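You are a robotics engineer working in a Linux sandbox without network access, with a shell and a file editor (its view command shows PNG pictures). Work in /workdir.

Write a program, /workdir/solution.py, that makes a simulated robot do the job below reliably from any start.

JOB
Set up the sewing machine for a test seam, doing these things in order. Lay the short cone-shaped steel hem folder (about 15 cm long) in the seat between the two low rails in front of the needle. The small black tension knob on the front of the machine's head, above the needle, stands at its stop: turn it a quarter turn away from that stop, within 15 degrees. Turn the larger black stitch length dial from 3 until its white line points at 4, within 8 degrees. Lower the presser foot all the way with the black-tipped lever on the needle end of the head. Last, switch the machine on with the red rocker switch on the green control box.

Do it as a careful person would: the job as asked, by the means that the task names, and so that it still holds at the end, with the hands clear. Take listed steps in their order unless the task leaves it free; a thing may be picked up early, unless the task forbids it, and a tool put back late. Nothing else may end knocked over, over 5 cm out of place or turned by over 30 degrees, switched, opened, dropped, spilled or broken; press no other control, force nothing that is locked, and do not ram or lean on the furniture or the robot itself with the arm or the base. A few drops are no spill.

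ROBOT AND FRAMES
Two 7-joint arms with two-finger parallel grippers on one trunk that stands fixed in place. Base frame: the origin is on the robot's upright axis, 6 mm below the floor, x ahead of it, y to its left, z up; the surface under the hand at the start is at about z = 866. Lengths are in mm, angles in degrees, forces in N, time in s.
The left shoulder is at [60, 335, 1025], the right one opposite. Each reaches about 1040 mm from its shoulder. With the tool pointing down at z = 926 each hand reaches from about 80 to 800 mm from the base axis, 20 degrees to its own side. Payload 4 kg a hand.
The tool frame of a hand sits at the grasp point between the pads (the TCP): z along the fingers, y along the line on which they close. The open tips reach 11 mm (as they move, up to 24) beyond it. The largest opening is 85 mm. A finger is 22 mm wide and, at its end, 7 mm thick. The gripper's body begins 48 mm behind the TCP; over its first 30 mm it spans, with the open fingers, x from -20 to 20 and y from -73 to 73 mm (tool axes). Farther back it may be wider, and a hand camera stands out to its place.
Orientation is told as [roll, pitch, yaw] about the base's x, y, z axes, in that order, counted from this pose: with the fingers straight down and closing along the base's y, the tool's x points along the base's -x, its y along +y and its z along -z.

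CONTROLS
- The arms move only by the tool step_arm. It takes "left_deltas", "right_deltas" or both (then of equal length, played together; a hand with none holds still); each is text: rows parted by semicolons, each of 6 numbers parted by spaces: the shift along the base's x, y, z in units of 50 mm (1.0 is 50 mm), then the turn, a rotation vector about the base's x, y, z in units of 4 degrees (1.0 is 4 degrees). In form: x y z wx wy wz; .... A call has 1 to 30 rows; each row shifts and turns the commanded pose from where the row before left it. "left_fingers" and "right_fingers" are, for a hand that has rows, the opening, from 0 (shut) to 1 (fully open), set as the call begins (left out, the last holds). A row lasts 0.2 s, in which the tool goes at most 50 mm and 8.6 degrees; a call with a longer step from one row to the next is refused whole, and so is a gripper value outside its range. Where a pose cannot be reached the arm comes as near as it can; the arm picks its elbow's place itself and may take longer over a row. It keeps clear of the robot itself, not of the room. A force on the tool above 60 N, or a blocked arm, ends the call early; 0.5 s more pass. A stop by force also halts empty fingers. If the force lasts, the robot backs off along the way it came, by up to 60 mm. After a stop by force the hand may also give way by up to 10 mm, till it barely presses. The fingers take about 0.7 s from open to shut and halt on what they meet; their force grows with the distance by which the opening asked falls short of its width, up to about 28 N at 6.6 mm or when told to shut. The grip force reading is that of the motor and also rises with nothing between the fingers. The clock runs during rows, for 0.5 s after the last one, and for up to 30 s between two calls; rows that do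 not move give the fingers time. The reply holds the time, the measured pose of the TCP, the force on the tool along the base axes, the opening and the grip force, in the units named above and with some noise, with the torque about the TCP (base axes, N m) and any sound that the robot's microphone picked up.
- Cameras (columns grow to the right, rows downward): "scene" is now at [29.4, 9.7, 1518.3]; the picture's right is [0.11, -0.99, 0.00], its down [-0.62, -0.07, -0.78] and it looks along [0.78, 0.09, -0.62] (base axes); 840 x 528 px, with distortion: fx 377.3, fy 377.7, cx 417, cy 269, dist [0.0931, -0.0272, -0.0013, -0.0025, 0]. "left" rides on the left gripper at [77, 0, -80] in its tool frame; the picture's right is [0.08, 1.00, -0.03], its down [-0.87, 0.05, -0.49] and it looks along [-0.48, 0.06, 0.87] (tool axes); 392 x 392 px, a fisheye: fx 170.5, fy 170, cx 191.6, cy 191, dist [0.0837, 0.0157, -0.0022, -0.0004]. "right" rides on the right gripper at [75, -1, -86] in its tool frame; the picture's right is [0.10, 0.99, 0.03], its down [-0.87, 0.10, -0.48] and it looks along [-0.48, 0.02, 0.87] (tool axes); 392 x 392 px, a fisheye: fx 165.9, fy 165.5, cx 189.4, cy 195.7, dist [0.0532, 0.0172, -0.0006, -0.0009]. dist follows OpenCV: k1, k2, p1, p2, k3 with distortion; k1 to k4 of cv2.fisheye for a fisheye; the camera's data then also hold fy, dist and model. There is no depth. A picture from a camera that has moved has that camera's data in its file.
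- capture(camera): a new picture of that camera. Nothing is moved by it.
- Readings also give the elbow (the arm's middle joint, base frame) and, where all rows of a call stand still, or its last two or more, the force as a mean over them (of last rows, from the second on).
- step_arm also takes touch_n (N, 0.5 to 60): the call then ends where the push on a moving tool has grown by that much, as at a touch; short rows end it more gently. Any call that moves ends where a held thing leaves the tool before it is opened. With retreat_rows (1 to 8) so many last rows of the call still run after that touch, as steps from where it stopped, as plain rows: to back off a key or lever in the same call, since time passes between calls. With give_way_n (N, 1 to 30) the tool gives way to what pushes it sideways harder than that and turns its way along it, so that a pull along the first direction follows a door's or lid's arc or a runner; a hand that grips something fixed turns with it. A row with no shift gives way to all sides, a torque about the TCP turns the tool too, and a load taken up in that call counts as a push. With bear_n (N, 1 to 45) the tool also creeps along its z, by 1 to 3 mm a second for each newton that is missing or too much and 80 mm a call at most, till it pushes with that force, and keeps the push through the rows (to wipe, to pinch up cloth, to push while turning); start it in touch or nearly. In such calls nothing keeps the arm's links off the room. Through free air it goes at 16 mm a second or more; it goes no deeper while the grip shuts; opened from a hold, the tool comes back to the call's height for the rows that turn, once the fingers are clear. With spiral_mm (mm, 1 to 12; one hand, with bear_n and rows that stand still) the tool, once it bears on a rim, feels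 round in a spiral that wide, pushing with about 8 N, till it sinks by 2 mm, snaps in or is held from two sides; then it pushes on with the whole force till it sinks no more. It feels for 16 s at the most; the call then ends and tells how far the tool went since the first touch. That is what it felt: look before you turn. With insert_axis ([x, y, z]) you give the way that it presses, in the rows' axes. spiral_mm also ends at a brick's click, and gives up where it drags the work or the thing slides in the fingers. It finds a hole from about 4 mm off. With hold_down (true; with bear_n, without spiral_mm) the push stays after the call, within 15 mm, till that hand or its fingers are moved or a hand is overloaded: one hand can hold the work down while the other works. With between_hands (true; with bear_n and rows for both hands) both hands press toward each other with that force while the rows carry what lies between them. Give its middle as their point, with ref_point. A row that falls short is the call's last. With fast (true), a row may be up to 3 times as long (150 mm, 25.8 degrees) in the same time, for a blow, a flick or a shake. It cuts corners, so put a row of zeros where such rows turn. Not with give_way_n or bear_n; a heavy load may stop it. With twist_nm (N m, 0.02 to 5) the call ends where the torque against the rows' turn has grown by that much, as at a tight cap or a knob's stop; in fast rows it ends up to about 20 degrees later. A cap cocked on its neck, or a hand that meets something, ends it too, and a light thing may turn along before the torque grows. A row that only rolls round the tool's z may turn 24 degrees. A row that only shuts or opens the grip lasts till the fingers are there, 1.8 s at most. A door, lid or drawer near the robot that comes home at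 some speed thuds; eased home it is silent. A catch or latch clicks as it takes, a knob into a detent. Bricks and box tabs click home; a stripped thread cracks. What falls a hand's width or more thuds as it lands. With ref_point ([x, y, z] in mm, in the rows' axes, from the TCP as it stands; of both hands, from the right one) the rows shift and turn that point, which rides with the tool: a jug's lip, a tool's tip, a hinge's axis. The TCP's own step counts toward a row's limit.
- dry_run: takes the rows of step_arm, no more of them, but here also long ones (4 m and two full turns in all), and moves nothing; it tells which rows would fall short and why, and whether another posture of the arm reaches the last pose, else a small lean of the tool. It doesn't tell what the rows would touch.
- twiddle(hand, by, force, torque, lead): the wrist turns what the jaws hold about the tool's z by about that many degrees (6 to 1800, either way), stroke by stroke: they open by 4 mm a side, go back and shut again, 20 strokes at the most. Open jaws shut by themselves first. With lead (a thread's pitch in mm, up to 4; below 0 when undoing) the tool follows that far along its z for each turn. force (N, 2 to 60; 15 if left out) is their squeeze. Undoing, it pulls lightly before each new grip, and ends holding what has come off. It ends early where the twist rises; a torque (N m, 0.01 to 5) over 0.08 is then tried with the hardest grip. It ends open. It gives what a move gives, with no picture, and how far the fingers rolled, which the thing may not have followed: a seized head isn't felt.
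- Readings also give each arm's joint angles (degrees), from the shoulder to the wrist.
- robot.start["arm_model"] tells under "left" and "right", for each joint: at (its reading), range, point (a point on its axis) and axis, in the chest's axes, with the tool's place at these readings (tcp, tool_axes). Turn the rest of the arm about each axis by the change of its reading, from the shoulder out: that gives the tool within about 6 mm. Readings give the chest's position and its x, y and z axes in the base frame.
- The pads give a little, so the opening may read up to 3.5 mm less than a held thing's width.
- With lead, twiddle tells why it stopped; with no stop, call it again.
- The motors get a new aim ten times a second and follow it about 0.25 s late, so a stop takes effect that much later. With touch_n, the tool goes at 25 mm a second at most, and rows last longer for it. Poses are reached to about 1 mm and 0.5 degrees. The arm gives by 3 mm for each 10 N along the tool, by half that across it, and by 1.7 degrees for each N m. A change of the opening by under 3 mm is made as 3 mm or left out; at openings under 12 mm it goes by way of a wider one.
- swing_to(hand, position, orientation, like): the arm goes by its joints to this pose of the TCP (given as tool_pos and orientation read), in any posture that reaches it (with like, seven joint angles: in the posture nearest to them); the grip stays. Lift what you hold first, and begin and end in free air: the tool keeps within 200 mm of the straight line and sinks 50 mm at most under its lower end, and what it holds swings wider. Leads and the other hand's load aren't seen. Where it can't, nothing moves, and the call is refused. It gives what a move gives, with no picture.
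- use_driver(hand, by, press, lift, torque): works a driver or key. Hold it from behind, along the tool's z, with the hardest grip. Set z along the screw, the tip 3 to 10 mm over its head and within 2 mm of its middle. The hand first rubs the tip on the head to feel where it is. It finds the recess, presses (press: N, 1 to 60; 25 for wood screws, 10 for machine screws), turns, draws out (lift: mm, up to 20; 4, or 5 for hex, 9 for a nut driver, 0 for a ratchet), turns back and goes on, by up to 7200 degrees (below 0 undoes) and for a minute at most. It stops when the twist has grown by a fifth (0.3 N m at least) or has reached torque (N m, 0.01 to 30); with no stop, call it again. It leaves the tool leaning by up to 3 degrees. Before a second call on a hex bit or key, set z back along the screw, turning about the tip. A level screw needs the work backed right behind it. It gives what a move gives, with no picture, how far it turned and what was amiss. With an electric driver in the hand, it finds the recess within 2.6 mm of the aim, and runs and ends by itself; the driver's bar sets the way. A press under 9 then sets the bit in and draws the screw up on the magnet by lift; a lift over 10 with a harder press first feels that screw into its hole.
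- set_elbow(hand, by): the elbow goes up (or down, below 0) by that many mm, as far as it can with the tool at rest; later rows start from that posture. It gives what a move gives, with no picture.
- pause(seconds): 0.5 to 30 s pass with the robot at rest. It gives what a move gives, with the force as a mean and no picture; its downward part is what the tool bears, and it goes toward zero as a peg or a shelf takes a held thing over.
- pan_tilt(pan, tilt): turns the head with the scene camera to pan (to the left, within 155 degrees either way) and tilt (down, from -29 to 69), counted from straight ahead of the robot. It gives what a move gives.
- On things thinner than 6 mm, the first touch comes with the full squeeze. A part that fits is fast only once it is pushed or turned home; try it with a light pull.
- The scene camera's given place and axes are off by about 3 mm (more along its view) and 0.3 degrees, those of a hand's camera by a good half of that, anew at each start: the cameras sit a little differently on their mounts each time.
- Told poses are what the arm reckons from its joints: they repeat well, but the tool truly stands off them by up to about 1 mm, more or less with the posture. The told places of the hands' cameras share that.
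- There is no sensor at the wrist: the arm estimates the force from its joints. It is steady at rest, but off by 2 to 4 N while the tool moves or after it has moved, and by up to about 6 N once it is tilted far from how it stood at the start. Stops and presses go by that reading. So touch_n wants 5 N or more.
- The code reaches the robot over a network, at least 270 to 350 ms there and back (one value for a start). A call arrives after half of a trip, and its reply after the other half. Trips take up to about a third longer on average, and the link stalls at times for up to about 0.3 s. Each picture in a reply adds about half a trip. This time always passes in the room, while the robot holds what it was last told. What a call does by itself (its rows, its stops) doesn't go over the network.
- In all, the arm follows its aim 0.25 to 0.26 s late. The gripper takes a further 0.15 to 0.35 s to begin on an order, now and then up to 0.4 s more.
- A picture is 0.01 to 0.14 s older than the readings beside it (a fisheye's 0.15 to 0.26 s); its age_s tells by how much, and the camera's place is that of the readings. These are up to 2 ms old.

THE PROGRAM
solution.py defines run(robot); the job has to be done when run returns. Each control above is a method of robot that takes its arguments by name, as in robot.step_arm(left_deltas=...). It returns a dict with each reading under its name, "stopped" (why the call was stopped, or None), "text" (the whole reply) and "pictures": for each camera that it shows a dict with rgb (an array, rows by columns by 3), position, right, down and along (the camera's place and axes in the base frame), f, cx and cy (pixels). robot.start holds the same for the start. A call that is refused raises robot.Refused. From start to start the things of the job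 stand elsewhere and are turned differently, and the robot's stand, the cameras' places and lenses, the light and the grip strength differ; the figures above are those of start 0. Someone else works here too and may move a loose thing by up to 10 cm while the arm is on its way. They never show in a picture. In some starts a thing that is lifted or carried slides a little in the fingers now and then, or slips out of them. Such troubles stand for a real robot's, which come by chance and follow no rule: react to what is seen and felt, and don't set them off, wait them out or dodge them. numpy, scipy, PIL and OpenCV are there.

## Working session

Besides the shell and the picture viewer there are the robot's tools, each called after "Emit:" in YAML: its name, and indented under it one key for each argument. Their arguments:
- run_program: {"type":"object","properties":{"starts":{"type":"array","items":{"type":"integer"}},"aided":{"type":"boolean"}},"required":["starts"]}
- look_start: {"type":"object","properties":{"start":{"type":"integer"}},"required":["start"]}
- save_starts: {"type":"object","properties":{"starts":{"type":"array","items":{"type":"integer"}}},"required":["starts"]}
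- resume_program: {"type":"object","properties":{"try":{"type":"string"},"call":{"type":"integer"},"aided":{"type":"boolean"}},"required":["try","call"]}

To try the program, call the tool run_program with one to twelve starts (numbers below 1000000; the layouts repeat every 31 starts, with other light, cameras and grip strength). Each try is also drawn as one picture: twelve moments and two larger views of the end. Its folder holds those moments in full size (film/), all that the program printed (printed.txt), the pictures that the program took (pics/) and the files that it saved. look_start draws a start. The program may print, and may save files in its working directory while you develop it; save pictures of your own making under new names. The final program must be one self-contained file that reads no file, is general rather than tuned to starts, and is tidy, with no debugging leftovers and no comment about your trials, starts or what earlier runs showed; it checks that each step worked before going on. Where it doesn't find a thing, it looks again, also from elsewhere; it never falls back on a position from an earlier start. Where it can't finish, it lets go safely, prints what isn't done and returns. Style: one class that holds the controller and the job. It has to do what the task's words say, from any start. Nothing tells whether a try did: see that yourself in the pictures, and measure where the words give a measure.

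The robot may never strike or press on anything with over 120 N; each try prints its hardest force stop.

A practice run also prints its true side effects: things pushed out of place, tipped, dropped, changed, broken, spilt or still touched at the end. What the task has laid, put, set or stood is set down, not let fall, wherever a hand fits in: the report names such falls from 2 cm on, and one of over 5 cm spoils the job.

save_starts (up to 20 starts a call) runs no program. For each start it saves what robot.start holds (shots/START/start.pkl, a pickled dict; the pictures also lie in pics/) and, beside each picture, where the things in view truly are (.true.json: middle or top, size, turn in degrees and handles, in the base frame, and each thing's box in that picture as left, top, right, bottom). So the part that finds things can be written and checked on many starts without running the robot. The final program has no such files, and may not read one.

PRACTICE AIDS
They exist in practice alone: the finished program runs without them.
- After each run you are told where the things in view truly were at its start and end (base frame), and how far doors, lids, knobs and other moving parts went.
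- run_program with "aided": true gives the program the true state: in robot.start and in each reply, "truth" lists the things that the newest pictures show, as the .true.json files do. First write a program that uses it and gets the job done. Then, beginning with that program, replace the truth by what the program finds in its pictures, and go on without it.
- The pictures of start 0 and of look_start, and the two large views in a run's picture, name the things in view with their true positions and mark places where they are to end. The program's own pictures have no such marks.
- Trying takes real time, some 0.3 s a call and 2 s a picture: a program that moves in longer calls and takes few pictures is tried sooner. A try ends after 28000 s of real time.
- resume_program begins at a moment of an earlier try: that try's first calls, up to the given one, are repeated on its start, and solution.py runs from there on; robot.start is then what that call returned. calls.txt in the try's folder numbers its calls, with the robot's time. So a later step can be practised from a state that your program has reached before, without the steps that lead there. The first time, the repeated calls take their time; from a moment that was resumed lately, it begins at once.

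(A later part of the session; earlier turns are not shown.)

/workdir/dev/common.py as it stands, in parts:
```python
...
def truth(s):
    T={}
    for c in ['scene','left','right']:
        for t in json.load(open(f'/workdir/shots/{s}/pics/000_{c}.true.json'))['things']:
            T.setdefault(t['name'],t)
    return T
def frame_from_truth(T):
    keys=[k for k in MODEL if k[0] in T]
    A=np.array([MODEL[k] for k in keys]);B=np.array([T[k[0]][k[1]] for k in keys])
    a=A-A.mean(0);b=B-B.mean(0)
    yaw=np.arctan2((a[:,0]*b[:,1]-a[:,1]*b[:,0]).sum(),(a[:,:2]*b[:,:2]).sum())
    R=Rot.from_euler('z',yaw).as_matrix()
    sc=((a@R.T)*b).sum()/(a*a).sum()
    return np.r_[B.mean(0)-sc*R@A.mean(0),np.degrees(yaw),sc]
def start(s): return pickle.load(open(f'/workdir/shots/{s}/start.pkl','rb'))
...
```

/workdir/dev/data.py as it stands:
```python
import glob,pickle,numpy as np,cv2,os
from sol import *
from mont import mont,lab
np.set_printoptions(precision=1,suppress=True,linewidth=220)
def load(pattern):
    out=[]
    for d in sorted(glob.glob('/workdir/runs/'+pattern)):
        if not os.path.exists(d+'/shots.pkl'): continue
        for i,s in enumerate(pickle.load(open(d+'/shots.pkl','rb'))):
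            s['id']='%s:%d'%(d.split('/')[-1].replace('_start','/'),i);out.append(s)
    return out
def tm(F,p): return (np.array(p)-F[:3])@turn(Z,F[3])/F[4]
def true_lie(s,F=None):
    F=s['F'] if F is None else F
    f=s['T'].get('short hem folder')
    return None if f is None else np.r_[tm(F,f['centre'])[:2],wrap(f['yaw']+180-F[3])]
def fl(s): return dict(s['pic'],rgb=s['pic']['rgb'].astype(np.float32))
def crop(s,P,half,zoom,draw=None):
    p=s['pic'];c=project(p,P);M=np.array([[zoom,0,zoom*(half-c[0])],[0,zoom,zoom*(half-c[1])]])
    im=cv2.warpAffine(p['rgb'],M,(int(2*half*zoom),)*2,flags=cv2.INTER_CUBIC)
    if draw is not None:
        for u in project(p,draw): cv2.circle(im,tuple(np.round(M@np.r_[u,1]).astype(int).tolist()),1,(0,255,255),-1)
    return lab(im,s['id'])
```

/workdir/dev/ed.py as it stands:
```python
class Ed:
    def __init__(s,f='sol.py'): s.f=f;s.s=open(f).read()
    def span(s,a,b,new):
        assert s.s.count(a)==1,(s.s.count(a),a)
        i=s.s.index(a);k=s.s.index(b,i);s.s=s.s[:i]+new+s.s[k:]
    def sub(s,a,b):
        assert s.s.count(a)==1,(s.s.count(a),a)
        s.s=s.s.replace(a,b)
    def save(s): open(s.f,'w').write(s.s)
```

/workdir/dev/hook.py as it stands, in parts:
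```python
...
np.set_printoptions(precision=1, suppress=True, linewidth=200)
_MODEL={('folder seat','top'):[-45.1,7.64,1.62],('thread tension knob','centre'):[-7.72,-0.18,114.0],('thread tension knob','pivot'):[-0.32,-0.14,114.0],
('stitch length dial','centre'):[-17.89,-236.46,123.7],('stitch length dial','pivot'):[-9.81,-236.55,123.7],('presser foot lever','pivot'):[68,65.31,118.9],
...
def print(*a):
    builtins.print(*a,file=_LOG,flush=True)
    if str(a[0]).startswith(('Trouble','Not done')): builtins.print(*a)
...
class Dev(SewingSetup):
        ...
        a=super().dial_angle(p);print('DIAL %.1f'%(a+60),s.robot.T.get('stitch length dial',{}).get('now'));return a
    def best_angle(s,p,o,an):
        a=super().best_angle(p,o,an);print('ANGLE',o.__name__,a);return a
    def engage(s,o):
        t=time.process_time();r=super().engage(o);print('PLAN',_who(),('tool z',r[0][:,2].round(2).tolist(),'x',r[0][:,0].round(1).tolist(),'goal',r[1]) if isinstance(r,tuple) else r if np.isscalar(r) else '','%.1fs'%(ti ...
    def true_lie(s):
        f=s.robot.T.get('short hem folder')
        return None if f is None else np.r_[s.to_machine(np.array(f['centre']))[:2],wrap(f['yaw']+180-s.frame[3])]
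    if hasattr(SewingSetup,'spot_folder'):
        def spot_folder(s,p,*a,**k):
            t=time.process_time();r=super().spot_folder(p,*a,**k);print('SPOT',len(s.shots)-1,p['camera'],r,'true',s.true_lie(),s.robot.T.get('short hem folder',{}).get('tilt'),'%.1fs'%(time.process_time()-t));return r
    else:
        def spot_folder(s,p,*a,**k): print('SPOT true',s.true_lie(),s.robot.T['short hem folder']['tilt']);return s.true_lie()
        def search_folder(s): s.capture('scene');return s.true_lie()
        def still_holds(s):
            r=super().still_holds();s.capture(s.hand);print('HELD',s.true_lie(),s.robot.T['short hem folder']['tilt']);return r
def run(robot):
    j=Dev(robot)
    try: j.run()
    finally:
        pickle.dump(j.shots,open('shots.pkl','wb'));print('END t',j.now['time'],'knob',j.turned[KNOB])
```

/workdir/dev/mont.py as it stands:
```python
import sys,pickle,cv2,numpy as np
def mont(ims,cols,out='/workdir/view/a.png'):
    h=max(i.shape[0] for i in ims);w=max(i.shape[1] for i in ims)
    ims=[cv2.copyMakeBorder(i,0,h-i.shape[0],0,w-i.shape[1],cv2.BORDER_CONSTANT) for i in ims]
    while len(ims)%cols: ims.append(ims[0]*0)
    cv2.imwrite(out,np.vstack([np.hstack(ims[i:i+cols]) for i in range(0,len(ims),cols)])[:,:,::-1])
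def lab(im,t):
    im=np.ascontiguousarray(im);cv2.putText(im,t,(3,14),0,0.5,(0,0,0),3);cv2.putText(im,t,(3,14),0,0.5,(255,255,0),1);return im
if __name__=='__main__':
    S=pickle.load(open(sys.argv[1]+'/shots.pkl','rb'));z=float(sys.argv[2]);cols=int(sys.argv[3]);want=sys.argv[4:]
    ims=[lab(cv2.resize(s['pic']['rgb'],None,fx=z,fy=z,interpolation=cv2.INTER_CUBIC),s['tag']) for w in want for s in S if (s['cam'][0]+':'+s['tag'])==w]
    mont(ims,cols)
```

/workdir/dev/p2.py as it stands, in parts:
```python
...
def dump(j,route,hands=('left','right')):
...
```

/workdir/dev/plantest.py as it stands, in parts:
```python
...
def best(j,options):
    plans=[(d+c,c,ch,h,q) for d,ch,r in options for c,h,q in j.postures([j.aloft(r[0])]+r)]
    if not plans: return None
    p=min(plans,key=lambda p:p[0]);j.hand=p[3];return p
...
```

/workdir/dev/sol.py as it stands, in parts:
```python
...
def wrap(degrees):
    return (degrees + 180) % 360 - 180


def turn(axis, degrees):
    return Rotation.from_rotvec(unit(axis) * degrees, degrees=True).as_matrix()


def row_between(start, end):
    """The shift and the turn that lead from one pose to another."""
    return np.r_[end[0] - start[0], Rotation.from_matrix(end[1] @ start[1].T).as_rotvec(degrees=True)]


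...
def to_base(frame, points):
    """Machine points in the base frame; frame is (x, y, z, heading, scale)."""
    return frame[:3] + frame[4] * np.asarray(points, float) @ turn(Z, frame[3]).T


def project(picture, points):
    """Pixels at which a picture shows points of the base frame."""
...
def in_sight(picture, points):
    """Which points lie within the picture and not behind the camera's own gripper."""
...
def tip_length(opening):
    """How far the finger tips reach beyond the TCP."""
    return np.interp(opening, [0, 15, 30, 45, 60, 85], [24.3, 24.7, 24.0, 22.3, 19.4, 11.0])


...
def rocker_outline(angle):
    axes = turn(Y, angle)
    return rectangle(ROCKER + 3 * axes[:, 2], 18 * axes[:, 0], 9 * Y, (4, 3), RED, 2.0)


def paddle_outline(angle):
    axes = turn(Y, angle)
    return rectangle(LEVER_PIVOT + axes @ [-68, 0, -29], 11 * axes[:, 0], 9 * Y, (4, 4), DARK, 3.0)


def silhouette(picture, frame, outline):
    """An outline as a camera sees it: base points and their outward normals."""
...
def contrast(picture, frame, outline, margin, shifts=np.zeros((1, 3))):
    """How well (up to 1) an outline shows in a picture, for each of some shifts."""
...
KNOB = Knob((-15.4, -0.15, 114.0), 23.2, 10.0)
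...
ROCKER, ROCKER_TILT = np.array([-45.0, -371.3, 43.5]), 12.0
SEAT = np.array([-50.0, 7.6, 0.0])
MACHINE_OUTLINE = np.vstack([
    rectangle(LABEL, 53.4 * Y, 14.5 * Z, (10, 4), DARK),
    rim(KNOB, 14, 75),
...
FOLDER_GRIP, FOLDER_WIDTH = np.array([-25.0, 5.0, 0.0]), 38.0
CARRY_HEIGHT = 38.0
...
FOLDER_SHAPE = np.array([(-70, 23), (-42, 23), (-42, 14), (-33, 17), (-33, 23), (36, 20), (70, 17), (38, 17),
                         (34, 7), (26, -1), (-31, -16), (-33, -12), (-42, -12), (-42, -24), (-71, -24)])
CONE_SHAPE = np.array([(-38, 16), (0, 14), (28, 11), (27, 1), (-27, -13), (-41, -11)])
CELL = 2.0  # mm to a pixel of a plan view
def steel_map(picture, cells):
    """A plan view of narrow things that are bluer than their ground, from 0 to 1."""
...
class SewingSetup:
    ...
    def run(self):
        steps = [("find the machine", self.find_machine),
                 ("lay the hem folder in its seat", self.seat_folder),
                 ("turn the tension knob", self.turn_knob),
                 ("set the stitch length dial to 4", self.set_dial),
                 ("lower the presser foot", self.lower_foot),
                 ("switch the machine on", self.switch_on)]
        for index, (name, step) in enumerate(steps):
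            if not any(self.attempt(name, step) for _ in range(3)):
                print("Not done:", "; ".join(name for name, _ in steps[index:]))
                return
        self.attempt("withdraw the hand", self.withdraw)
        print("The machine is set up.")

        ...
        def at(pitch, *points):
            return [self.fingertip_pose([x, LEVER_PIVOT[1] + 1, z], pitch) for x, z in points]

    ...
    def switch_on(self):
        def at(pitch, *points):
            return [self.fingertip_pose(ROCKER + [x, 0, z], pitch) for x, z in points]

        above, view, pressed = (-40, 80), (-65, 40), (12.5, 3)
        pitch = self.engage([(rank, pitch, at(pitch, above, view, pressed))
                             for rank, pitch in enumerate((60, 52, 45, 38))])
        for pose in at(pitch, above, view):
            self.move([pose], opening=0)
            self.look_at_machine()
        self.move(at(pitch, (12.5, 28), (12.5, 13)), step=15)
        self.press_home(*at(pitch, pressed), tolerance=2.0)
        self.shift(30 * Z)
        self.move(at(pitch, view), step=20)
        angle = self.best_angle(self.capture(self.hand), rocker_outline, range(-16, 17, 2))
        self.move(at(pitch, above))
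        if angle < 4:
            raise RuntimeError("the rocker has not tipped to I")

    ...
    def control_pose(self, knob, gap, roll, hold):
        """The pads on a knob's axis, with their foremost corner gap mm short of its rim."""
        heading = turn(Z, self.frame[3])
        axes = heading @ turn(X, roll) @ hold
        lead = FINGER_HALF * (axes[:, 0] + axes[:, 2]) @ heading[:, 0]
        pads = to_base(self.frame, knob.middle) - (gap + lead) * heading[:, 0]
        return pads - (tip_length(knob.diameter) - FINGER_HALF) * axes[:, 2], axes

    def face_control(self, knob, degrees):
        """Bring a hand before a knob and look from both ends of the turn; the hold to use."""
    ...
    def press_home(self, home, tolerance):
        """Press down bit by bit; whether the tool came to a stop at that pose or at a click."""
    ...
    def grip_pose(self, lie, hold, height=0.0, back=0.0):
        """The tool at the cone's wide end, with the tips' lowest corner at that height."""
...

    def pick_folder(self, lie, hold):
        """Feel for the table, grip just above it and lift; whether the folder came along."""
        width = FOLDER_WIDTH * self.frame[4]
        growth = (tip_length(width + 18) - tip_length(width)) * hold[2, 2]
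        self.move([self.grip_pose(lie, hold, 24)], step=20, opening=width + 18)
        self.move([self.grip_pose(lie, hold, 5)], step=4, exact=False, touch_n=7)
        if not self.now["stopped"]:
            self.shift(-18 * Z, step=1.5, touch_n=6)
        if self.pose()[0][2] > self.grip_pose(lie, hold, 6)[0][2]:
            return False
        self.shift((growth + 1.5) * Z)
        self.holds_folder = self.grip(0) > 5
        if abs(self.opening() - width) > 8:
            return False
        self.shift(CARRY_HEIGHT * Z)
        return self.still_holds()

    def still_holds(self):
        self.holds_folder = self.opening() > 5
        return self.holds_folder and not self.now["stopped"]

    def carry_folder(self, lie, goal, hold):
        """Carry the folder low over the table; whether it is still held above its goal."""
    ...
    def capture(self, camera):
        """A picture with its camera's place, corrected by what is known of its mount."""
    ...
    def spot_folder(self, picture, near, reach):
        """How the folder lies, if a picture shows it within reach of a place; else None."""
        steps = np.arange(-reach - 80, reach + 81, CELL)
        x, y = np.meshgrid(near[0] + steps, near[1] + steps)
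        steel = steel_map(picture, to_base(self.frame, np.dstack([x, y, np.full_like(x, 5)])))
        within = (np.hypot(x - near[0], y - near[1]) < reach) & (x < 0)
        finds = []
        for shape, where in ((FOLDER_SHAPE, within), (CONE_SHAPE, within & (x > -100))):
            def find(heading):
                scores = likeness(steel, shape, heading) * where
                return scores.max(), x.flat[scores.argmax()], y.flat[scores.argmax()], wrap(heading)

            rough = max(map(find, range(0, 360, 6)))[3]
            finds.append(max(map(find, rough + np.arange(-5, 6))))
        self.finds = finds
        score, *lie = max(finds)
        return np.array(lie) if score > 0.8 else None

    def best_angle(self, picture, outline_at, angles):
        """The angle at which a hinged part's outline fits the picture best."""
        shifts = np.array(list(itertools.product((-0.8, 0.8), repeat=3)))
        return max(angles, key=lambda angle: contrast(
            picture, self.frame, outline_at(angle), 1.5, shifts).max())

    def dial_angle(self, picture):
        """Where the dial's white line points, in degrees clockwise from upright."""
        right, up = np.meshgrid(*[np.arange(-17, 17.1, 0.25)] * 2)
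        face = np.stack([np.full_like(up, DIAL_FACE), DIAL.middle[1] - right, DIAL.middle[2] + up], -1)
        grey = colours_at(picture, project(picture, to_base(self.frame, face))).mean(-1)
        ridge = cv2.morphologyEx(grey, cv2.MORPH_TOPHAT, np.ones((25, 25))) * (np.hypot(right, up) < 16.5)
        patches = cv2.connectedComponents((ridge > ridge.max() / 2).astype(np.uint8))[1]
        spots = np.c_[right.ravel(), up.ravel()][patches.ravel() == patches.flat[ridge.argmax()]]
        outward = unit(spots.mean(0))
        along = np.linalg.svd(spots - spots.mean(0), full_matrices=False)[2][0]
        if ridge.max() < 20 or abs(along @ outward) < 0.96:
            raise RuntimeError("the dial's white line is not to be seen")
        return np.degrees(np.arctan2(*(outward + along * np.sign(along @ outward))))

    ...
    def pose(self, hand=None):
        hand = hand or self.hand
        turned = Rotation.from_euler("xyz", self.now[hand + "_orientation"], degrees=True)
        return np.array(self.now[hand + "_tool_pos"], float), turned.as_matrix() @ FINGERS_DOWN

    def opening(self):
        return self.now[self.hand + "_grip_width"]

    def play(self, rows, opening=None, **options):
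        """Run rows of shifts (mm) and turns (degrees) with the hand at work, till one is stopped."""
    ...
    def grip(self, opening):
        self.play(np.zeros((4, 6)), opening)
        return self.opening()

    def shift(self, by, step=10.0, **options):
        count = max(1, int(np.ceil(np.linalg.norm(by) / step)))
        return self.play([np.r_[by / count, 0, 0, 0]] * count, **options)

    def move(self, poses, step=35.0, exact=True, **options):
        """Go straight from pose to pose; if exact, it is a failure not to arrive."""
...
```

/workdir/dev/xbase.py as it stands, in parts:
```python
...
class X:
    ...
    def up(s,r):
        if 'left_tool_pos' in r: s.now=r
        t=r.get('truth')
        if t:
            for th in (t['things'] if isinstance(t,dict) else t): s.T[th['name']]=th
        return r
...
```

View /workdir/view/a.png

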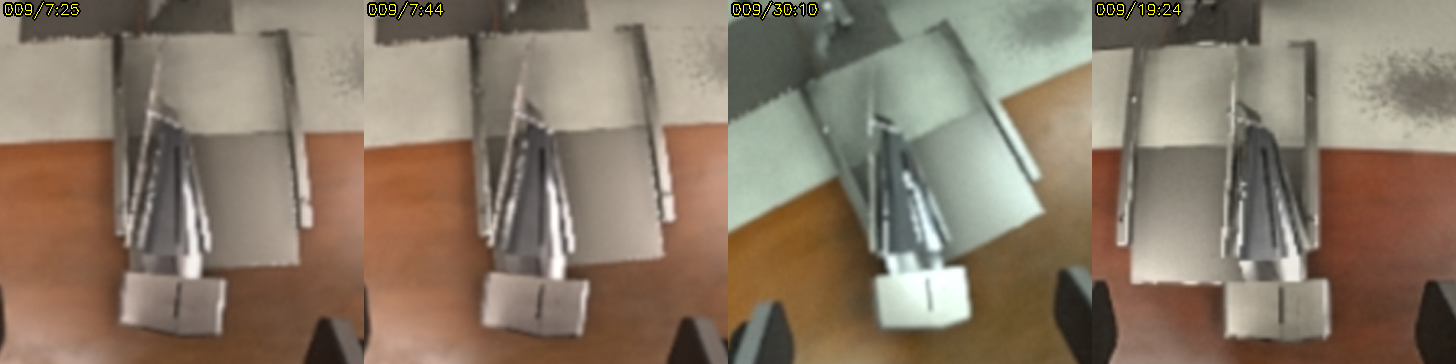

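```bash
cd /workdir/dev && for r in 5 30 19; do grep -h "pick_folder/grip" ../runs/009_start$r/log.txt | sed 's/.* w \([0-9.]*\) .*/\1/' | tr '\n' ' '; echo; done; python3 - <<'EOF'
from ed import Ed
e=Ed()
e.span("def steel_map(","class SewingSetup",'''def steel_map(picture, cells):
    """Plan views from 0 to 1: of narrow things bluer than their ground, and of wooden ground."""
    rgb = blur(colours_at(picture, project(picture, cells)), 0.8)
    warmth = (rgb[..., 0] - rgb[..., 2]) / (rgb.sum(-1) + 60)
    disc = cv2.getStructuringElement(cv2.MORPH_ELLIPSE, (27, 27))
    ground = cv2.morphologyEx(blur(warmth, 1), cv2.MORPH_CLOSE, disc)
    span = np.maximum(ground - float(np.percentile(warmth, 1)), 0)
    steel = np.clip((ground - warmth) / (0.7 * span + 0.03), 0, 1) * in_sight(picture, cells)
    return steel, np.clip((span - 0.06) / 0.06, 0, 1)


def stencil(shape, heading):
    drawn = np.zeros((87 * 4, 87 * 4), np.float32)
    cv2.fillPoly(drawn, [np.int32(shape @ turn(Z, heading)[:2, :2].T * 4 / CELL + 87 * 2)], 1)
    return blur(cv2.resize(drawn, (87, 87), interpolation=cv2.INTER_AREA), 0.8)


def likeness(steel, wood, heading):
    """For each cell of a steel map, the correlation with a folder that lies there at a heading."""
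    cone, whole = 0.8 * stencil(CONE_SHAPE, heading), stencil(FOLDER_SHAPE, heading)
    window = np.minimum(12 * blur(whole, 3), 1)
    window /= window.sum()

    def mean(plan, weights=1):
        return cv2.filter2D(plan, -1, window * weights)

    seen, drawn = mean(steel), (window * cone).sum() + mean(wood, whole - cone)
    drawn_spread = (window * cone ** 2).sum() + mean(wood, whole ** 2 - cone ** 2) - drawn ** 2
    shared = mean(steel, cone) + mean(steel * wood, whole - cone) - seen * drawn
    return shared / np.sqrt((mean(steel ** 2) - seen ** 2 + 0.005) * drawn_spread)


''')
e.sub("def colours_at(",'''def blur(image, sigma):
    return cv2.GaussianBlur(image, (0, 0), sigma)


def colours_at(''')
e.span("        steel = steel_map(picture, to_base","    def best_angle",'''        maps = steel_map(picture, to_base(self.frame, np.dstack([x, y, np.full_like(x, 5)])))
        within = (np.hypot(x - near[0], y - near[1]) < reach) & (x < 0)

        def find(heading):
            scores = likeness(*maps, heading) * within
            return scores.max(), x.flat[scores.argmax()], y.flat[scores.argmax()], wrap(heading)

        rough = max(map(find, range(0, 360, 6)))[3]
        score, *lie = max(map(find, rough + np.arange(-5, 6)))
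        return np.array(lie) if score > 0.78 else None

''')
e.save()
EOF
cat > ev.py <<'EOF'
from data import *
import sys,time
cv2.setNumThreads(1)
mode=sys.argv[1];seen=set();R=[]
for pat in sys.argv[2:]:
  for s in load(pat):
    l=true_lie(s)
    if l is None: continue
    F=s['F']
    if mode=='scene' and s['tag'].endswith('head_views'): near,r=(-230,-50),340
    elif mode=='survey' and s['tag']=='find_machine': near,r=(-230,-50),340
    elif mode=='hand' and 'shift_folder' in s['tag'] and 'look_at' in s['tag']: near,r=l,150
    else: continue
    key=(s['id'].split(':')[0],*(l/4).round())
    if key in seen and mode=='hand': continue
    seen.add(key)
    steps=np.arange(-r-80,r+81,CELL);x,y=np.meshgrid(near[0]+steps,near[1]+steps)
    maps=steel_map(fl(s),to_base(F,np.dstack([x,y,x*0+5])));within=(np.hypot(x-near[0],y-near[1])<r)&(x<0)
    d=np.hypot(x-l[0],y-l[1]);T=[];Fa=[];Wr=[]
    for h in range(0,360,6):
        sc=likeness(*maps,l[2]+h)*within
        for lst,m in (((T if abs(wrap(h))<15 else Wr),d<60),(Fa,d>=60)):
            q=sc*m;lst.append((q.max(),int(x.flat[q.argmax()]),int(y.flat[q.argmax()])))
    R.append((s['id'],l.round().astype(int).tolist(),max(T)[0],max(Wr)[0],max(Fa)))
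print(mode,len(R),'true',[(r[0],r[1],'%.2f'%r[2]) for r in sorted(R,key=lambda r:r[2])[:5]] if mode!='survey' else '','median %.2f'%np.median([r[2] for r in R]))
print('  turned-margin',['%.2f'%v for v in sorted(r[2]-r[3] for r in R)[:3]],'false',[(r[0],'%.2f'%r[4][0],r[4][1:]) for r in sorted(R,key=lambda r:-r[4][0])[:5]])
EOF
(python3 ev.py hand '009*'; python3 ev.py scene '00[689]*') > o1.txt & python3 ev.py hand '008*' 006_start1;  python3 ev.py survey '00[89]*'; wait; cat o1.txt
```

```text
38.8 42.3 42.7 42.7 43.8 44.1 38.8 38.5 38.1 36.0 39.2 38.5 38.8 38.8 
41.3 41.3 41.3 41.5 41.3 41.3 41.3 39.1 39.6 41.3 41.3 
40.2 40.2 0.0 38.8 40.2 39.9 37.1 40.2 40.2 39.9 41.6 40.2 40.2 
hand 28 true [('006/1:12', [-228, 7, 89], '0.70'), ('008/17:22', [-49, 7, 0], '0.86'), ('006/1:28', [-51, 8, 0], '0.86'), ('008/9:10', [-227, 0, 1], '0.87'), ('008/13:12', [-50, 6, 0], '0.87')] median 0.92
  turned-margin ['0.10', '0.11', '0.11'] false [('008/28:8', '0.75', (-138, -97)), ('008/28:5', '0.75', (-528, -123)), ('008/17:14', '0.75', (-244, -130)), ('006/1:5', '0.73', (-389, -207)), ('008/22:8', '0.69', (-368, -133))]
survey 30 true  median 0.03
  turned-margin ['-0.27', '-0.17', '-0.11'] false [('008/26:1', '0.75', (-20, -232)), ('008/13:2', '0.74', (-76, -164)), ('009/19:2', '0.74', (-100, -206)), ('008/13:1', '0.73', (-120, -202)), ('009/19:1', '0.72', (-102, -222))]
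hand 52 true [('009/5:6', [-62, 18, -1], '0.81'), ('009/19:16', [-63, 2, -4], '0.81'), ('009/30:6', [-62, -1, 2], '0.82'), ('009/7:12', [-62, -1, -4], '0.83'), ('009/30:12', [-64, 8, 9], '0.83')] median 0.89
  turned-margin ['0.07', '0.09', '0.11'] false [('009/30:5', '0.65', (-259, -204)), ('009/7:5', '0.65', (-368, -3)), ('009/19:14', '0.62', (-26, -178)), ('009/30:24', '0.60', (-186, 50)), ('009/5:16', '0.60', (-181, 55))]
scene 24 true [('009/7:47', [-65, 21, -11], '0.73'), ('009/5:25', [-61, 27, -13], '0.73'), ('009/7:26', [-64, 22, -8], '0.75'), ('009/19:25', [-59, -19, 1], '0.81'), ('009/30:25', [-97, -20, 23], '0.87')] median 0.92
  turned-margin ['0.14', '0.16', '0.18'] false [('008/17:0', '0.80', (-160, -340)), ('008/22:0', '0.79', (-264, -326)), ('006/22:0', '0.78', (-264, -326)), ('009/30:0', '0.73', (-242, -236)), ('009/30:4', '0.73', (-244, -240))]
```

```bash
cd /workdir/dev && cat > cand.py <<'EOF'
from data import *
from common import truth,start,frame_from_truth
import sys
cv2.setNumThreads(1)
def saved():
    for n in range(40):
        st=start(n);T=truth(n);F=frame_from_truth(T);p=st['pictures']['scene']
        ax=np.array([p['right'],p['down'],p['along']])
        yield dict(id='s%d:0'%n,tag='head_views',F=F,T=T,pic=dict(p,axes=ax,position=np.array(p['position'])))
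C=[];seen=set()
S=list(saved()) if sys.argv[1]=='saved' else [s for p in sys.argv[2:] for s in load(p)]
for s in S:
    l=true_lie(s)
    if l is None: continue
    F=s['F']
    if s['tag'].endswith('head_views'): mode,near,r='scene',(-230,-50),340
    elif s['tag']=='find_machine' or 'table_views' in s['tag']: mode,near,r='survey',(-200,-100),260
    elif 'shift_folder' in s['tag'] and 'look_at' in s['tag']: mode,near,r='hand',l,150
    else: continue
    key=(s['id'].split(':')[0],*(l/4).round())
    if mode=='hand':
        if key in seen: continue
        seen.add(key)
    steps=np.arange(-r-110,r+111,CELL);x,y=np.meshgrid(near[0]+steps,near[1]+steps)
    cells=to_base(F,np.dstack([x,y,x*0+5]));p=fl(s)
    steel=steel_map(p,cells)[0];rgb=colours_at(p,project(p,cells)).astype(np.uint8)
    wood=np.float32((x<-39)&~((x>-105)&(abs(y-7.6)<41)))
    within=(np.hypot(x-near[0],y-near[1])<r)&(x<0);d=np.hypot(x-l[0],y-l[1])
    sc=np.array([likeness(steel,wood,h)*within*(d>60) for h in range(0,360,15)])
    def add(kind,i,k,h):
        if min(i,k)>=55 and max(i,k)<len(steps)-55:
            sl=np.s_[i-55:i+56,k-55:k+56];C.append(dict(id=s['id'],mode=mode,kind=kind,h=h,steel=steel[sl].astype(np.float16),x=x[i,k],y=y[i,k],rgb=rgb[sl].copy()))
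    h,i,k=np.unravel_index(sc.argmax(),sc.shape)
    if sc.max()>0.55: add(0,i,k,h*15)
    if mode!='survey': add(1,*np.unravel_index(d.argmin(),d.shape),l[2])
pickle.dump(C,open('cand_%s.pkl'%sys.argv[1],'wb'));print(len(C))
EOF
(python3 cand.py saved; python3 cand.py b '009*') & python3 cand.py a '00[68]*'; wait
cat > ev2.py <<'EOF'
from data import *
C=[c for f in glob.glob('cand_*.pkl') for c in pickle.load(open(f,'rb'))]
def like(steel,wood,heading,sig,inner,eps):
    cone, whole = 0.8 * stencil(CONE_SHAPE, heading), stencil(FOLDER_SHAPE, heading)
    b=blur(whole,sig);window=np.minimum(12*b,1)*(inner+(1-inner)*np.minimum(12*(1-b),1));window/=window.sum()
    mean=lambda plan,w=1: cv2.filter2D(plan,-1,window*w)
    seen, drawn = mean(steel), (window * cone).sum() + mean(wood, whole - cone)
    ds = (window * cone ** 2).sum() + mean(wood, whole ** 2 - cone ** 2) - drawn ** 2
    shared = mean(steel, cone) + mean(steel * wood, whole - cone) - seen * drawn
    return (shared / np.sqrt((mean(steel ** 2) - seen ** 2 + eps) * ds))[48:63,48:63].max()
def score(c,edge,*a):
    st=np.arange(-110,111,2.);x,y=np.meshgrid(c['x']+st,c['y']+st)
    wood=np.float32((x<-39)&~((x>edge)&(abs(y-7.6)<41)))
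    return max(like(c['steel'].astype(np.float32),wood,c['h']+d,*a) for d in ((-3,0,3) if c['kind'] else (-8,-4,0,4,8)))
if __name__=='__main__':
  for a in ((-105,3,1,0.005),(-115,3,1,0.005),(-115,2,0,0.005),(-115,1.3,0,0.005)):
    R=[(score(c,*a),c) for c in C];print(a)
    for name,f in (('table hand',lambda c:c['mode']=='hand' and c['x']<-110),('seat hand',lambda c:c['mode']=='hand' and c['x']>=-110),('scene',lambda c:c['mode']=='scene' and c['x']<-110)):
        print('  ',name,np.percentile([r for r,c in R if c['kind'] and f(c)],[0,5,10,25,50]).round(2).tolist())
    print('   false',[('%.2f'%r,c['id']) for r,c in sorted(R,key=lambda t:-t[0]) if not c['kind']][:6])
  ims=[lab(cv2.resize(np.vstack([c['rgb'],np.dstack([c['steel']*255]*3).astype(np.uint8)]),None,fx=1.5,fy=1.5),'%s %.2f'%(c['id'],r)) for r,c in [t for t in sorted(R,key=lambda t:-t[0]) if not t[1]['kind']][:10]+[t for t in sorted(R,key=lambda t:t[0]) if t[1]['kind']][:10]]
  mont(ims,10)
EOF
python3 ev2.py
```

```text
119
80
115
(-105, 3, 1, 0.005)
   table hand [0.89, 0.9, 0.9, 0.92, 0.94]
   seat hand [0.65, 0.66, 0.68, 0.72, 0.87]
   scene [0.88, 0.89, 0.91, 0.92, 0.93]
   false [('0.85', 's29:0'), ('0.84', 's35:0'), ('0.83', 's3:0'), ('0.82', 's37:0'), ('0.81', 's7:0'), ('0.81', 's27:0')]
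(-115, 3, 1, 0.005)
   table hand [0.89, 0.9, 0.9, 0.92, 0.94]
   seat hand [0.79, 0.81, 0.82, 0.83, 0.86]
   scene [0.88, 0.89, 0.91, 0.92, 0.93]
   false [('0.85', 's29:0'), ('0.84', 's35:0'), ('0.83', 's3:0'), ('0.82', 's37:0'), ('0.81', 's7:0'), ('0.81', 's27:0')]
(-115, 2, 0, 0.005)
   table hand [0.84, 0.85, 0.86, 0.88, 0.91]
   seat hand [0.71, 0.72, 0.74, 0.81, 0.84]
   scene [0.82, 0.84, 0.86, 0.87, 0.89]
   false [('0.80', 's35:0'), ('0.78', 's37:0'), ('0.77', 's1:0'), ('0.76', 's29:0'), ('0.73', 's3:0'), ('0.73', 's14:0')]
(-115, 1.3, 0, 0.005)
   table hand [0.78, 0.81, 0.82, 0.84, 0.88]
   seat hand [0.66, 0.69, 0.69, 0.79, 0.82]
   scene [0.75, 0.77, 0.81, 0.82, 0.85]
   false [('0.76', 's35:0'), ('0.76', 's1:0'), ('0.74', 's37:0'), ('0.68', 's5:0'), ('0.68', 's16:0'), ('0.68', 's29:0')]
```

View /workdir/view/a.png

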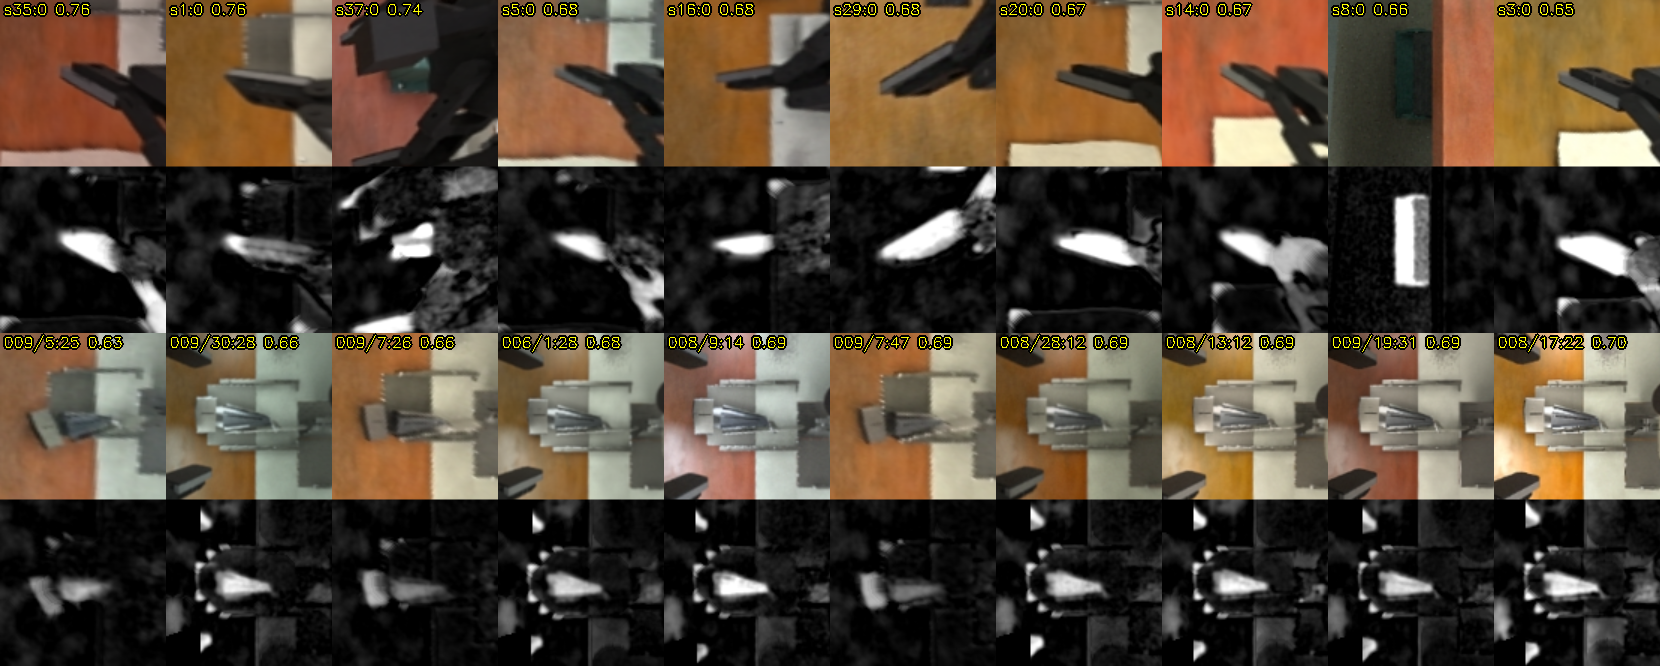

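```bash
cd /workdir/dev && python3 - <<'EOF'
from ed import Ed
e=Ed()
e.span("def steel_map(","def stencil",'''def steel_map(picture, cells):
    """A plan view, from 0 to 1, of narrow things that are bluer than their ground."""
    rgb = blur(colours_at(picture, project(picture, cells)), 0.8)
    warmth = (rgb[..., 0] - rgb[..., 2]) / (rgb.sum(-1) + 60)
    disc = cv2.getStructuringElement(cv2.MORPH_ELLIPSE, (27, 27))
    ground = cv2.morphologyEx(blur(warmth, 1), cv2.MORPH_CLOSE, disc)
    span = 0.7 * np.maximum(ground - float(np.percentile(warmth, 2)), 0) + 0.035
    return np.clip((ground - warmth) / span, 0, 1) * in_sight(picture, cells)


''')
e.sub("- seen ** 2 + 0.005)","- seen ** 2 + 0.003)")
e.span("        maps = steel_map(picture, to_base","    def best_angle",'''        steel = steel_map(picture, to_base(self.frame, np.dstack([x, y, np.full_like(x, 5)])))
        aside = np.abs(y - SEAT[1])
        wood = np.float32(x < np.where(aside < 41, SEAT_FRONT, BED_FRONT))
        allowance = 0.14 * ((x > SEAT_FRONT) & (aside < 70))  # steel shows faintly on steel
        within = (np.hypot(x - near[0], y - near[1]) < reach) & (x < -20)

        def find(heading):
            scores = (likeness(steel, wood, heading) + allowance) * within
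            return scores.max(), x.flat[scores.argmax()], y.flat[scores.argmax()], wrap(heading)

        rough = max(map(find, range(0, 360, 6)))[3]
        score, *lie = max(map(find, rough + np.arange(-5, 6)))
        return np.array(lie) if score > 0.83 else None

''')
e.sub("SEAT = np.array([-50.0, 7.6, 0.0])\n","SEAT = np.array([-50.0, 7.6, 0.0])\nSEAT_FRONT, BED_FRONT = -114.0, -38.8\n")
e.s=e.s.replace("[-38.8, ","[BED_FRONT, ")
e.span("    def pick_folder(self","    def still_holds",'''    def pick_folder(self, lie, hold):
        """Feel for the table, grip just above it and lift; whether the folder came along."""
        width = FOLDER_WIDTH * self.frame[4]
        growth = (tip_length(width + 18) - tip_length(width)) * hold[2, 2]
        self.move([self.grip_pose(lie, hold, 24)], step=20, opening=width + 18)
        self.move([self.grip_pose(lie, hold, 5)], step=4, exact=False, touch_n=7)
        if not self.now["stopped"]:
            self.shift(-18 * Z, step=1.5, touch_n=6)
        if self.pose()[0][2] > self.grip_pose(lie, hold, 8)[0][2]:
            return False
        self.shift((growth + 1.5) * Z)
        for _ in range(3):
            if self.grip(0) < width + 3.5:
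                break
            self.grip(width + 18)  # a rail was caught as well: grip higher
            self.shift(2.5 * Z)
        self.holds_folder = abs(self.opening() - width) < 6
        if self.holds_folder:
            self.shift(CARRY_HEIGHT * Z)
        return self.still_holds()

''')
e.sub("        self.holds_folder = self.opening() > 5\n        return","        self.holds_folder &= self.opening() > 5\n        return")
e.save()
h=Ed('hook.py')
h.span("    if hasattr(SewingSetup,'spot_folder'):","def run(robot)",'''    def spot_folder(s,p,*a,**k):
        t=time.process_time();r=super().spot_folder(p,*a,**k);print('SPOT',len(s.shots)-1,p['camera'],'%.2f'%_best[0],r,'true',s.true_lie(),s.robot.T.get('short hem folder',{}).get('tilt'),'%.1fs'%(time.process_time()-t));return r
_best=[0]
def max(*a,**k):
    r=builtins.max(*a,**k)
    if isinstance(r,tuple) and len(r)==4: _best[0]=r[0]
    return r
''')
h.save()
EOF
cat > ev3.py <<'EOF'
from data import *
import sys
cv2.setNumThreads(1)
E=[];Tt=[];Fs=[]
for pat in sys.argv[1:]:
  for s in load(pat):
    l=true_lie(s)
    if l is None or not ('head_views' in s['tag'] or 'folder' in s['tag'] or s['tag']=='find_machine'): continue
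    big='head_views' in s['tag']
    near,r=((-230,-50),340) if big else ((-60,0),100)
    steps=np.arange(-r-80,r+81,CELL);x,y=np.meshgrid(near[0]+steps,near[1]+steps)
    steel=steel_map(fl(s),to_base(s['F'],np.dstack([x,y,x*0+5])));aside=abs(y-7.6)
    wood=np.float32(x<np.where(aside<41,SEAT_FRONT,BED_FRONT));zone=(x>SEAT_FRONT)&(aside<70)&(x<-20)
    onseat=l[0]>-150 and abs(l[1])<80
    sc=np.max([likeness(steel,wood,h) for h in (l[2]+np.arange(-3,4,3) if onseat and not big else range(0,360,8))],0)
    (Tt if onseat else E).append((round(float((sc*((np.hypot(x-l[0],y-l[1])<15) if onseat else zone)).max()),2),s['id'],s['cam'][0]))
    if big: q=sc*(np.hypot(x-l[0],y-l[1])>60)*(np.hypot(x-near[0],y-near[1])<r)*(x<-20);Fs.append((round(float(q.max()),2),s['id'],int(x.flat[q.argmax()]),int(y.flat[q.argmax()])))
print('empty seat',sorted(E)[-4:]);print('on seat',sorted(Tt)[:6]);print('scene false',sorted(Fs)[-4:])
EOF
python3 ev3.py '00[68]*' > o1.txt & python3 ev3.py '009*'; wait; cat o1.txt
```

```text
empty seat [(0.56, '009/19:3', 'l'), (0.58, '009/5:2', 'l'), (0.58, '009/7:5', 'l'), (0.67, '009/5:31', 'l')]
on seat [(0.75, '009/5:25', 's'), (0.76, '009/7:26', 's'), (0.76, '009/7:47', 's'), (0.77, '009/5:27', 'l'), (0.78, '009/5:26', 'l'), (0.79, '009/5:24', 'l')]
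scene false [(0.76, '009/19:25', -74, -182), (0.76, '009/5:0', -538, -176), (0.76, '009/5:25', -540, -176), (0.77, '009/19:4', -74, -182)]
empty seat [(0.63, '008/22:0', 's'), (0.63, '008/26:2', 'l'), (0.65, '008/17:13', 'l'), (0.7, '008/17:1', 'l')]
on seat [(0.12, '008/17:17', 'r'), (0.76, '008/22:11', 'l'), (0.77, '008/26:7', 'l'), (0.79, '008/13:11', 'l'), (0.79, '008/17:20', 'l'), (0.79, '008/28:11', 'r')]
scene false [(0.74, '006/13:2', -126, -204), (0.79, '006/22:0', -264, -328), (0.81, '008/17:0', -160, -338), (0.81, '008/22:0', -264, -328)]
```

```bash
cd /workdir/dev && sed -i 's/allowance = 0.14/allowance = 0.11/; s/score > 0.83/score > 0.84/' sol.py && python3 - <<'EOF'
from data import *
S=load('008*')
ims=[]
for run in ('13','22','17'):
    R=[s for s in S if s['id'].startswith('008/'+run+':')]
    sw=[s for s in R if s['tag'].startswith('switch_on')];lv=[s for s in R if s['tag'].startswith('lower_foot')]
    for s,a in zip(sw,(-12,-12,12)):
        ims.append(crop(s,to_base(s['F'],ROCKER),30,5,silhouette(s['pic'],s['frame'],rocker_outline(a))[0]))
    for s,a in zip(lv,(59,0)):
        P=silhouette(s['pic'],s['frame'],paddle_outline(a))[0];ims.append(crop(s,P.mean(0),30,5,P))
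mont(ims,5)
EOF
```

```text
(no output)
```

View /workdir/view/a.png

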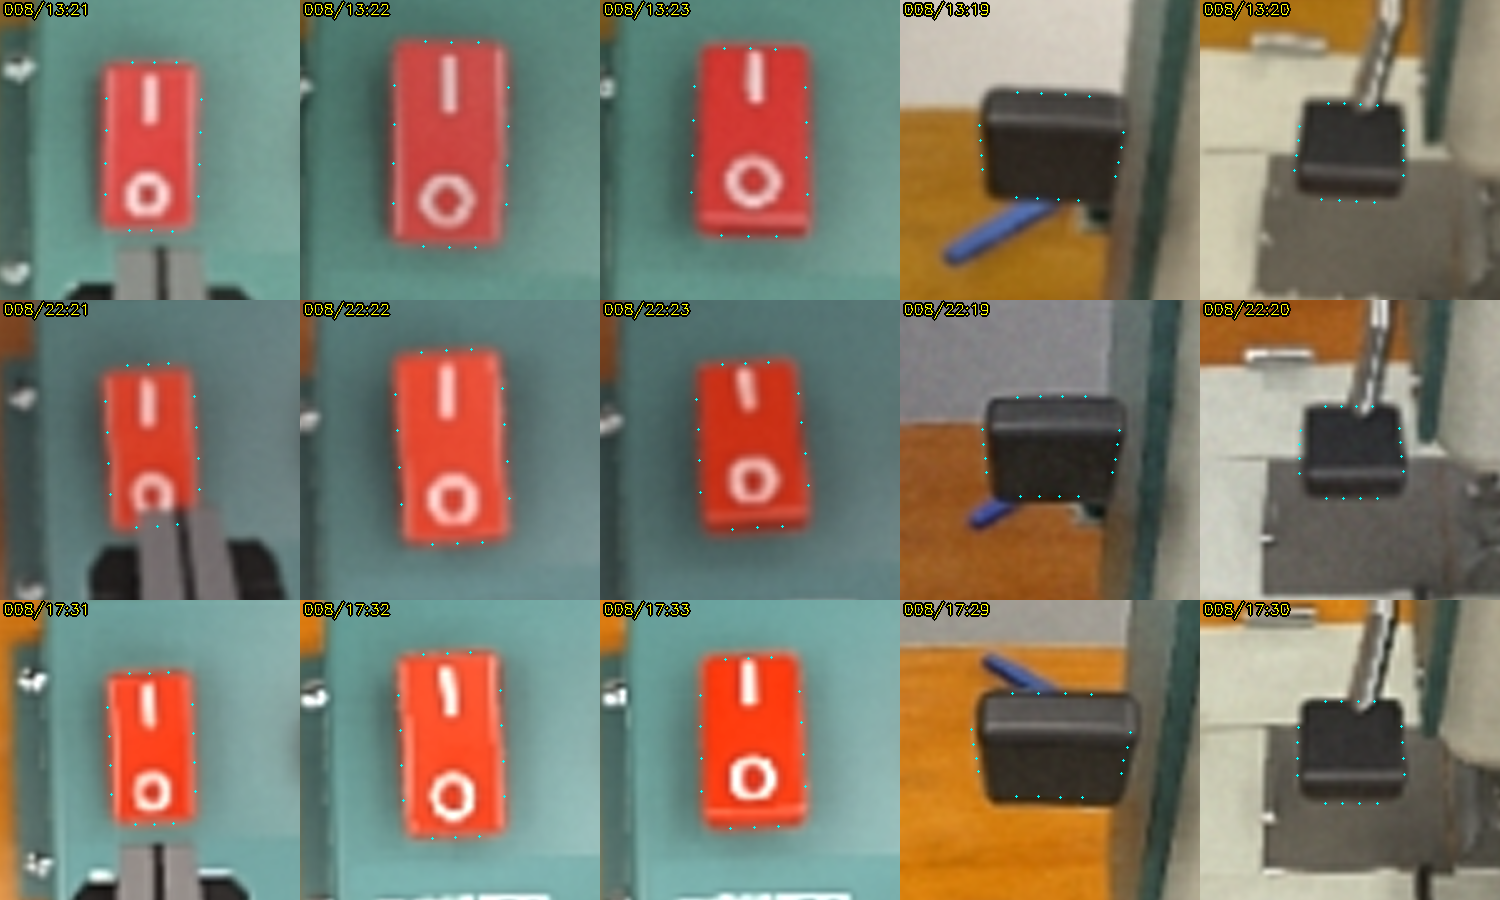

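```bash
cd /workdir/dev && cat > ev4.py <<'EOF'
from data import *
import sys
S=[s for p in sys.argv[1:] for s in load(p)]
def ang(s,o,angles,margin,sh):
    shifts=np.array(list(itertools.product((-sh,0,sh),repeat=3)));p=fl(s)
    sc=np.array([contrast(p,s['frame'],o(a),margin,shifts).max() for a in angles])
    w=np.exp((sc-sc.max())/0.01);return int(round((w*angles).sum()/w.sum()))
runs=sorted({s['id'].split(':')[0] for s in S})
for m,sh in ((1.5,0.8),(0.8,0.7),(0.5,0.7)):
    off=[];on=[];up=[];dn=[]
    for r in runs:
        R=[s for s in S if s['id'].startswith(r+':')]
        sw=[s for s in R if s['tag'].startswith('switch_on')];lv=[s for s in R if s['tag'].startswith('lower_foot')]
        if len(sw)<3: continue
        off.append(ang(sw[1],rocker_outline,np.arange(-20,21,2),m,sh));on.append(ang(sw[2],rocker_outline,np.arange(-20,21,2),m,sh))
        up.append(ang(lv[0],paddle_outline,np.arange(-10,70,2),m,sh));dn.append(ang(lv[1],paddle_outline,np.arange(-10,70,2),m,sh))
    print(m,sh,off,on,up,dn)
EOF
python3 ev4.py '008*' 006_start1; grep -h "lower_foot" ../runs/008_start17/printed.txt | sed 's/q \[.*ez[0-9]*//' | cut -c1-100
```

```text
1.5 0.8 [-10, -8, -8, -10, -8, -9, -8] [4, -1, -2, 4, -1, 0, 0] [58, 58, 59, 58, 58, 58, 58] [2, 2, 2, 1, 2, 2, 2]
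0.8 0.7 [-11, -10, -10, -11, -10, -11, -10] [7, 6, 5, 7, 6, 5, 5] [58, 60, 58, 58, 58, 58, 58] [2, 2, 1, 1, 2, 2, 2]
0.5 0.7 [-12, -9, -9, -11, -9, -12, -10] [8, 7, 7, 7, 7, 7, 7] [58, 60, 58, 58, 58, 58, 59] [1, 2, 2, 2, 2, 2, 1]
  t288 r lower_foot/engage/engage/withdraw/move [-148.4 -236.1  334.8] F2 w 58.4   
  t298 r lower_foot/engage/engage/park/swing [-388.9 -743.3  371.2] F1 w 58.4   
  t304 l lower_foot/engage/engage/swing [-179.1   77.6  253.7] F3 w 85.2   
PLAN lower_foot 42 0.0s
  t309 l lower_foot/move [-101.    75.3  119.4] F2 w 0.0   
  t313 l lower_foot/move [  3.3  78.4 208.3] F2 w 0.0   
  t318 l lower_foot/move [-10.9  76.8 127.5] F2 w 0.0   
  t319 l lower_foot/press_home/shift [-10.8  77.1 124.6] F2 w 0.0   
  t320 l lower_foot/press_home/shift [-10.5  77.5 122.4] F3 w 0.0   
  t322 l lower_foot/press_home/shift [-10.8  77.4 119. ] F3 w 0.0   
  t323 l lower_foot/press_home/shift [-11.   77.  117.6] F3 w 0.0   
  t324 l lower_foot/press_home/shift [-11.4  76.8 117. ] F6 w 0.0   
  t326 l lower_foot/press_home/shift [-11.5  76.8 117. ] F8 w 0.0   
  t327 l lower_foot/shift [-11.   76.9 137.5] F1 w 0.0   
  t329 l lower_foot/move [-101.4   76.4  120. ] F2 w 0.0   
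```

```bash
cd /workdir/dev && python3 - <<'EOF'
from common import *
print({(round(float(np.array(truth(n)['thread tension knob']['axis'])@[np.cos(np.radians(frame_from_truth(truth(n))[3])),np.sin(np.radians(frame_from_truth(truth(n))[3])),0]),1),truth(n)['thread tension knob']['now'],*truth(n)['thread tension knob']['shut_open']) for n in range(40) if 'thread tension knob' in truth(n)},{truth(n)['stitch length dial']['now'] for n in range(40) if 'stitch length dial' in truth(n)})
from ed import Ed
e=Ed()
e.span("    def best_angle(self","    def dial_angle",'''    def best_angle(self, picture, outline_at, angles):
        """The angle at which a hinged part's outline fits the picture best."""
        shifts = np.array(list(itertools.product((-0.7, 0, 0.7), repeat=3)))
        scores = [contrast(picture, self.frame, outline_at(angle), 0.6, shifts).max() for angle in angles]
        return np.average(angles, weights=np.exp(100 * np.array(scores)))

''')
e.sub("        self.press_home(*at(pitch, pressed), tolerance=2.0)","        stopped = self.press_home(*at(pitch, pressed), tolerance=2.0)")
e.sub("        if angle < 4:","        if not stopped or angle < -2:")
e.save()
EOF
cat > odd2.py <<'EOF'

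_Dev=Dev
class Dev(_Dev):
    def seat_folder(s): pass
    set_dial=lower_foot=switch_on=seat_folder
    def turn_knob(s):
        hold=s.face_control(KNOB,90);knob=KNOB
        width, axis = knob.diameter * s.frame[4], turn(Z, s.frame[3]) @ X
        s.move([s.control_pose(knob, 20, 0, hold)], opening=width + 18)
        s.move([s.control_pose(knob, -knob.depth, 0, hold)], step=5, touch_n=12)
        def show(t):
            r=s.now;s.capture(s.hand);print('TQ',t,'%.2f'%(np.array(r[s.hand+'_wrist_torque'])@axis),'roll %.1f'%(row_between(p0,s.pose())[3:]@axis),'knob',s.robot.T['thread tension knob']['now'],r['stopped'] and r['stopped'][:70],r.get('heard'))
        p0=s.pose()
        def go(d,**k):
            s.play([np.r_[0,0,0,axis*d/3]]*3+[np.zeros(6)]*4,ref_point=(to_base(s.frame, knob.middle) - s.pose()[0]).tolist(),**k);show(d)
        go(-9);go(9)
        s.grip(0);show('grip')
        for d in (-6,-6,-6,6,6,9,9,9,-9,-9): go(d)
        for d in (-9,-9,-9,9,9,9): go(d,twist_nm=0.3)
        s.grip(width+18);s.shift(-50*axis)
EOF
cd ..; cat dev/sol.py dev/hook.py dev/odd2.py > solution.py
```

```text
{(1.0, 0.0, 0.0, 180.0)} {40.0}
```

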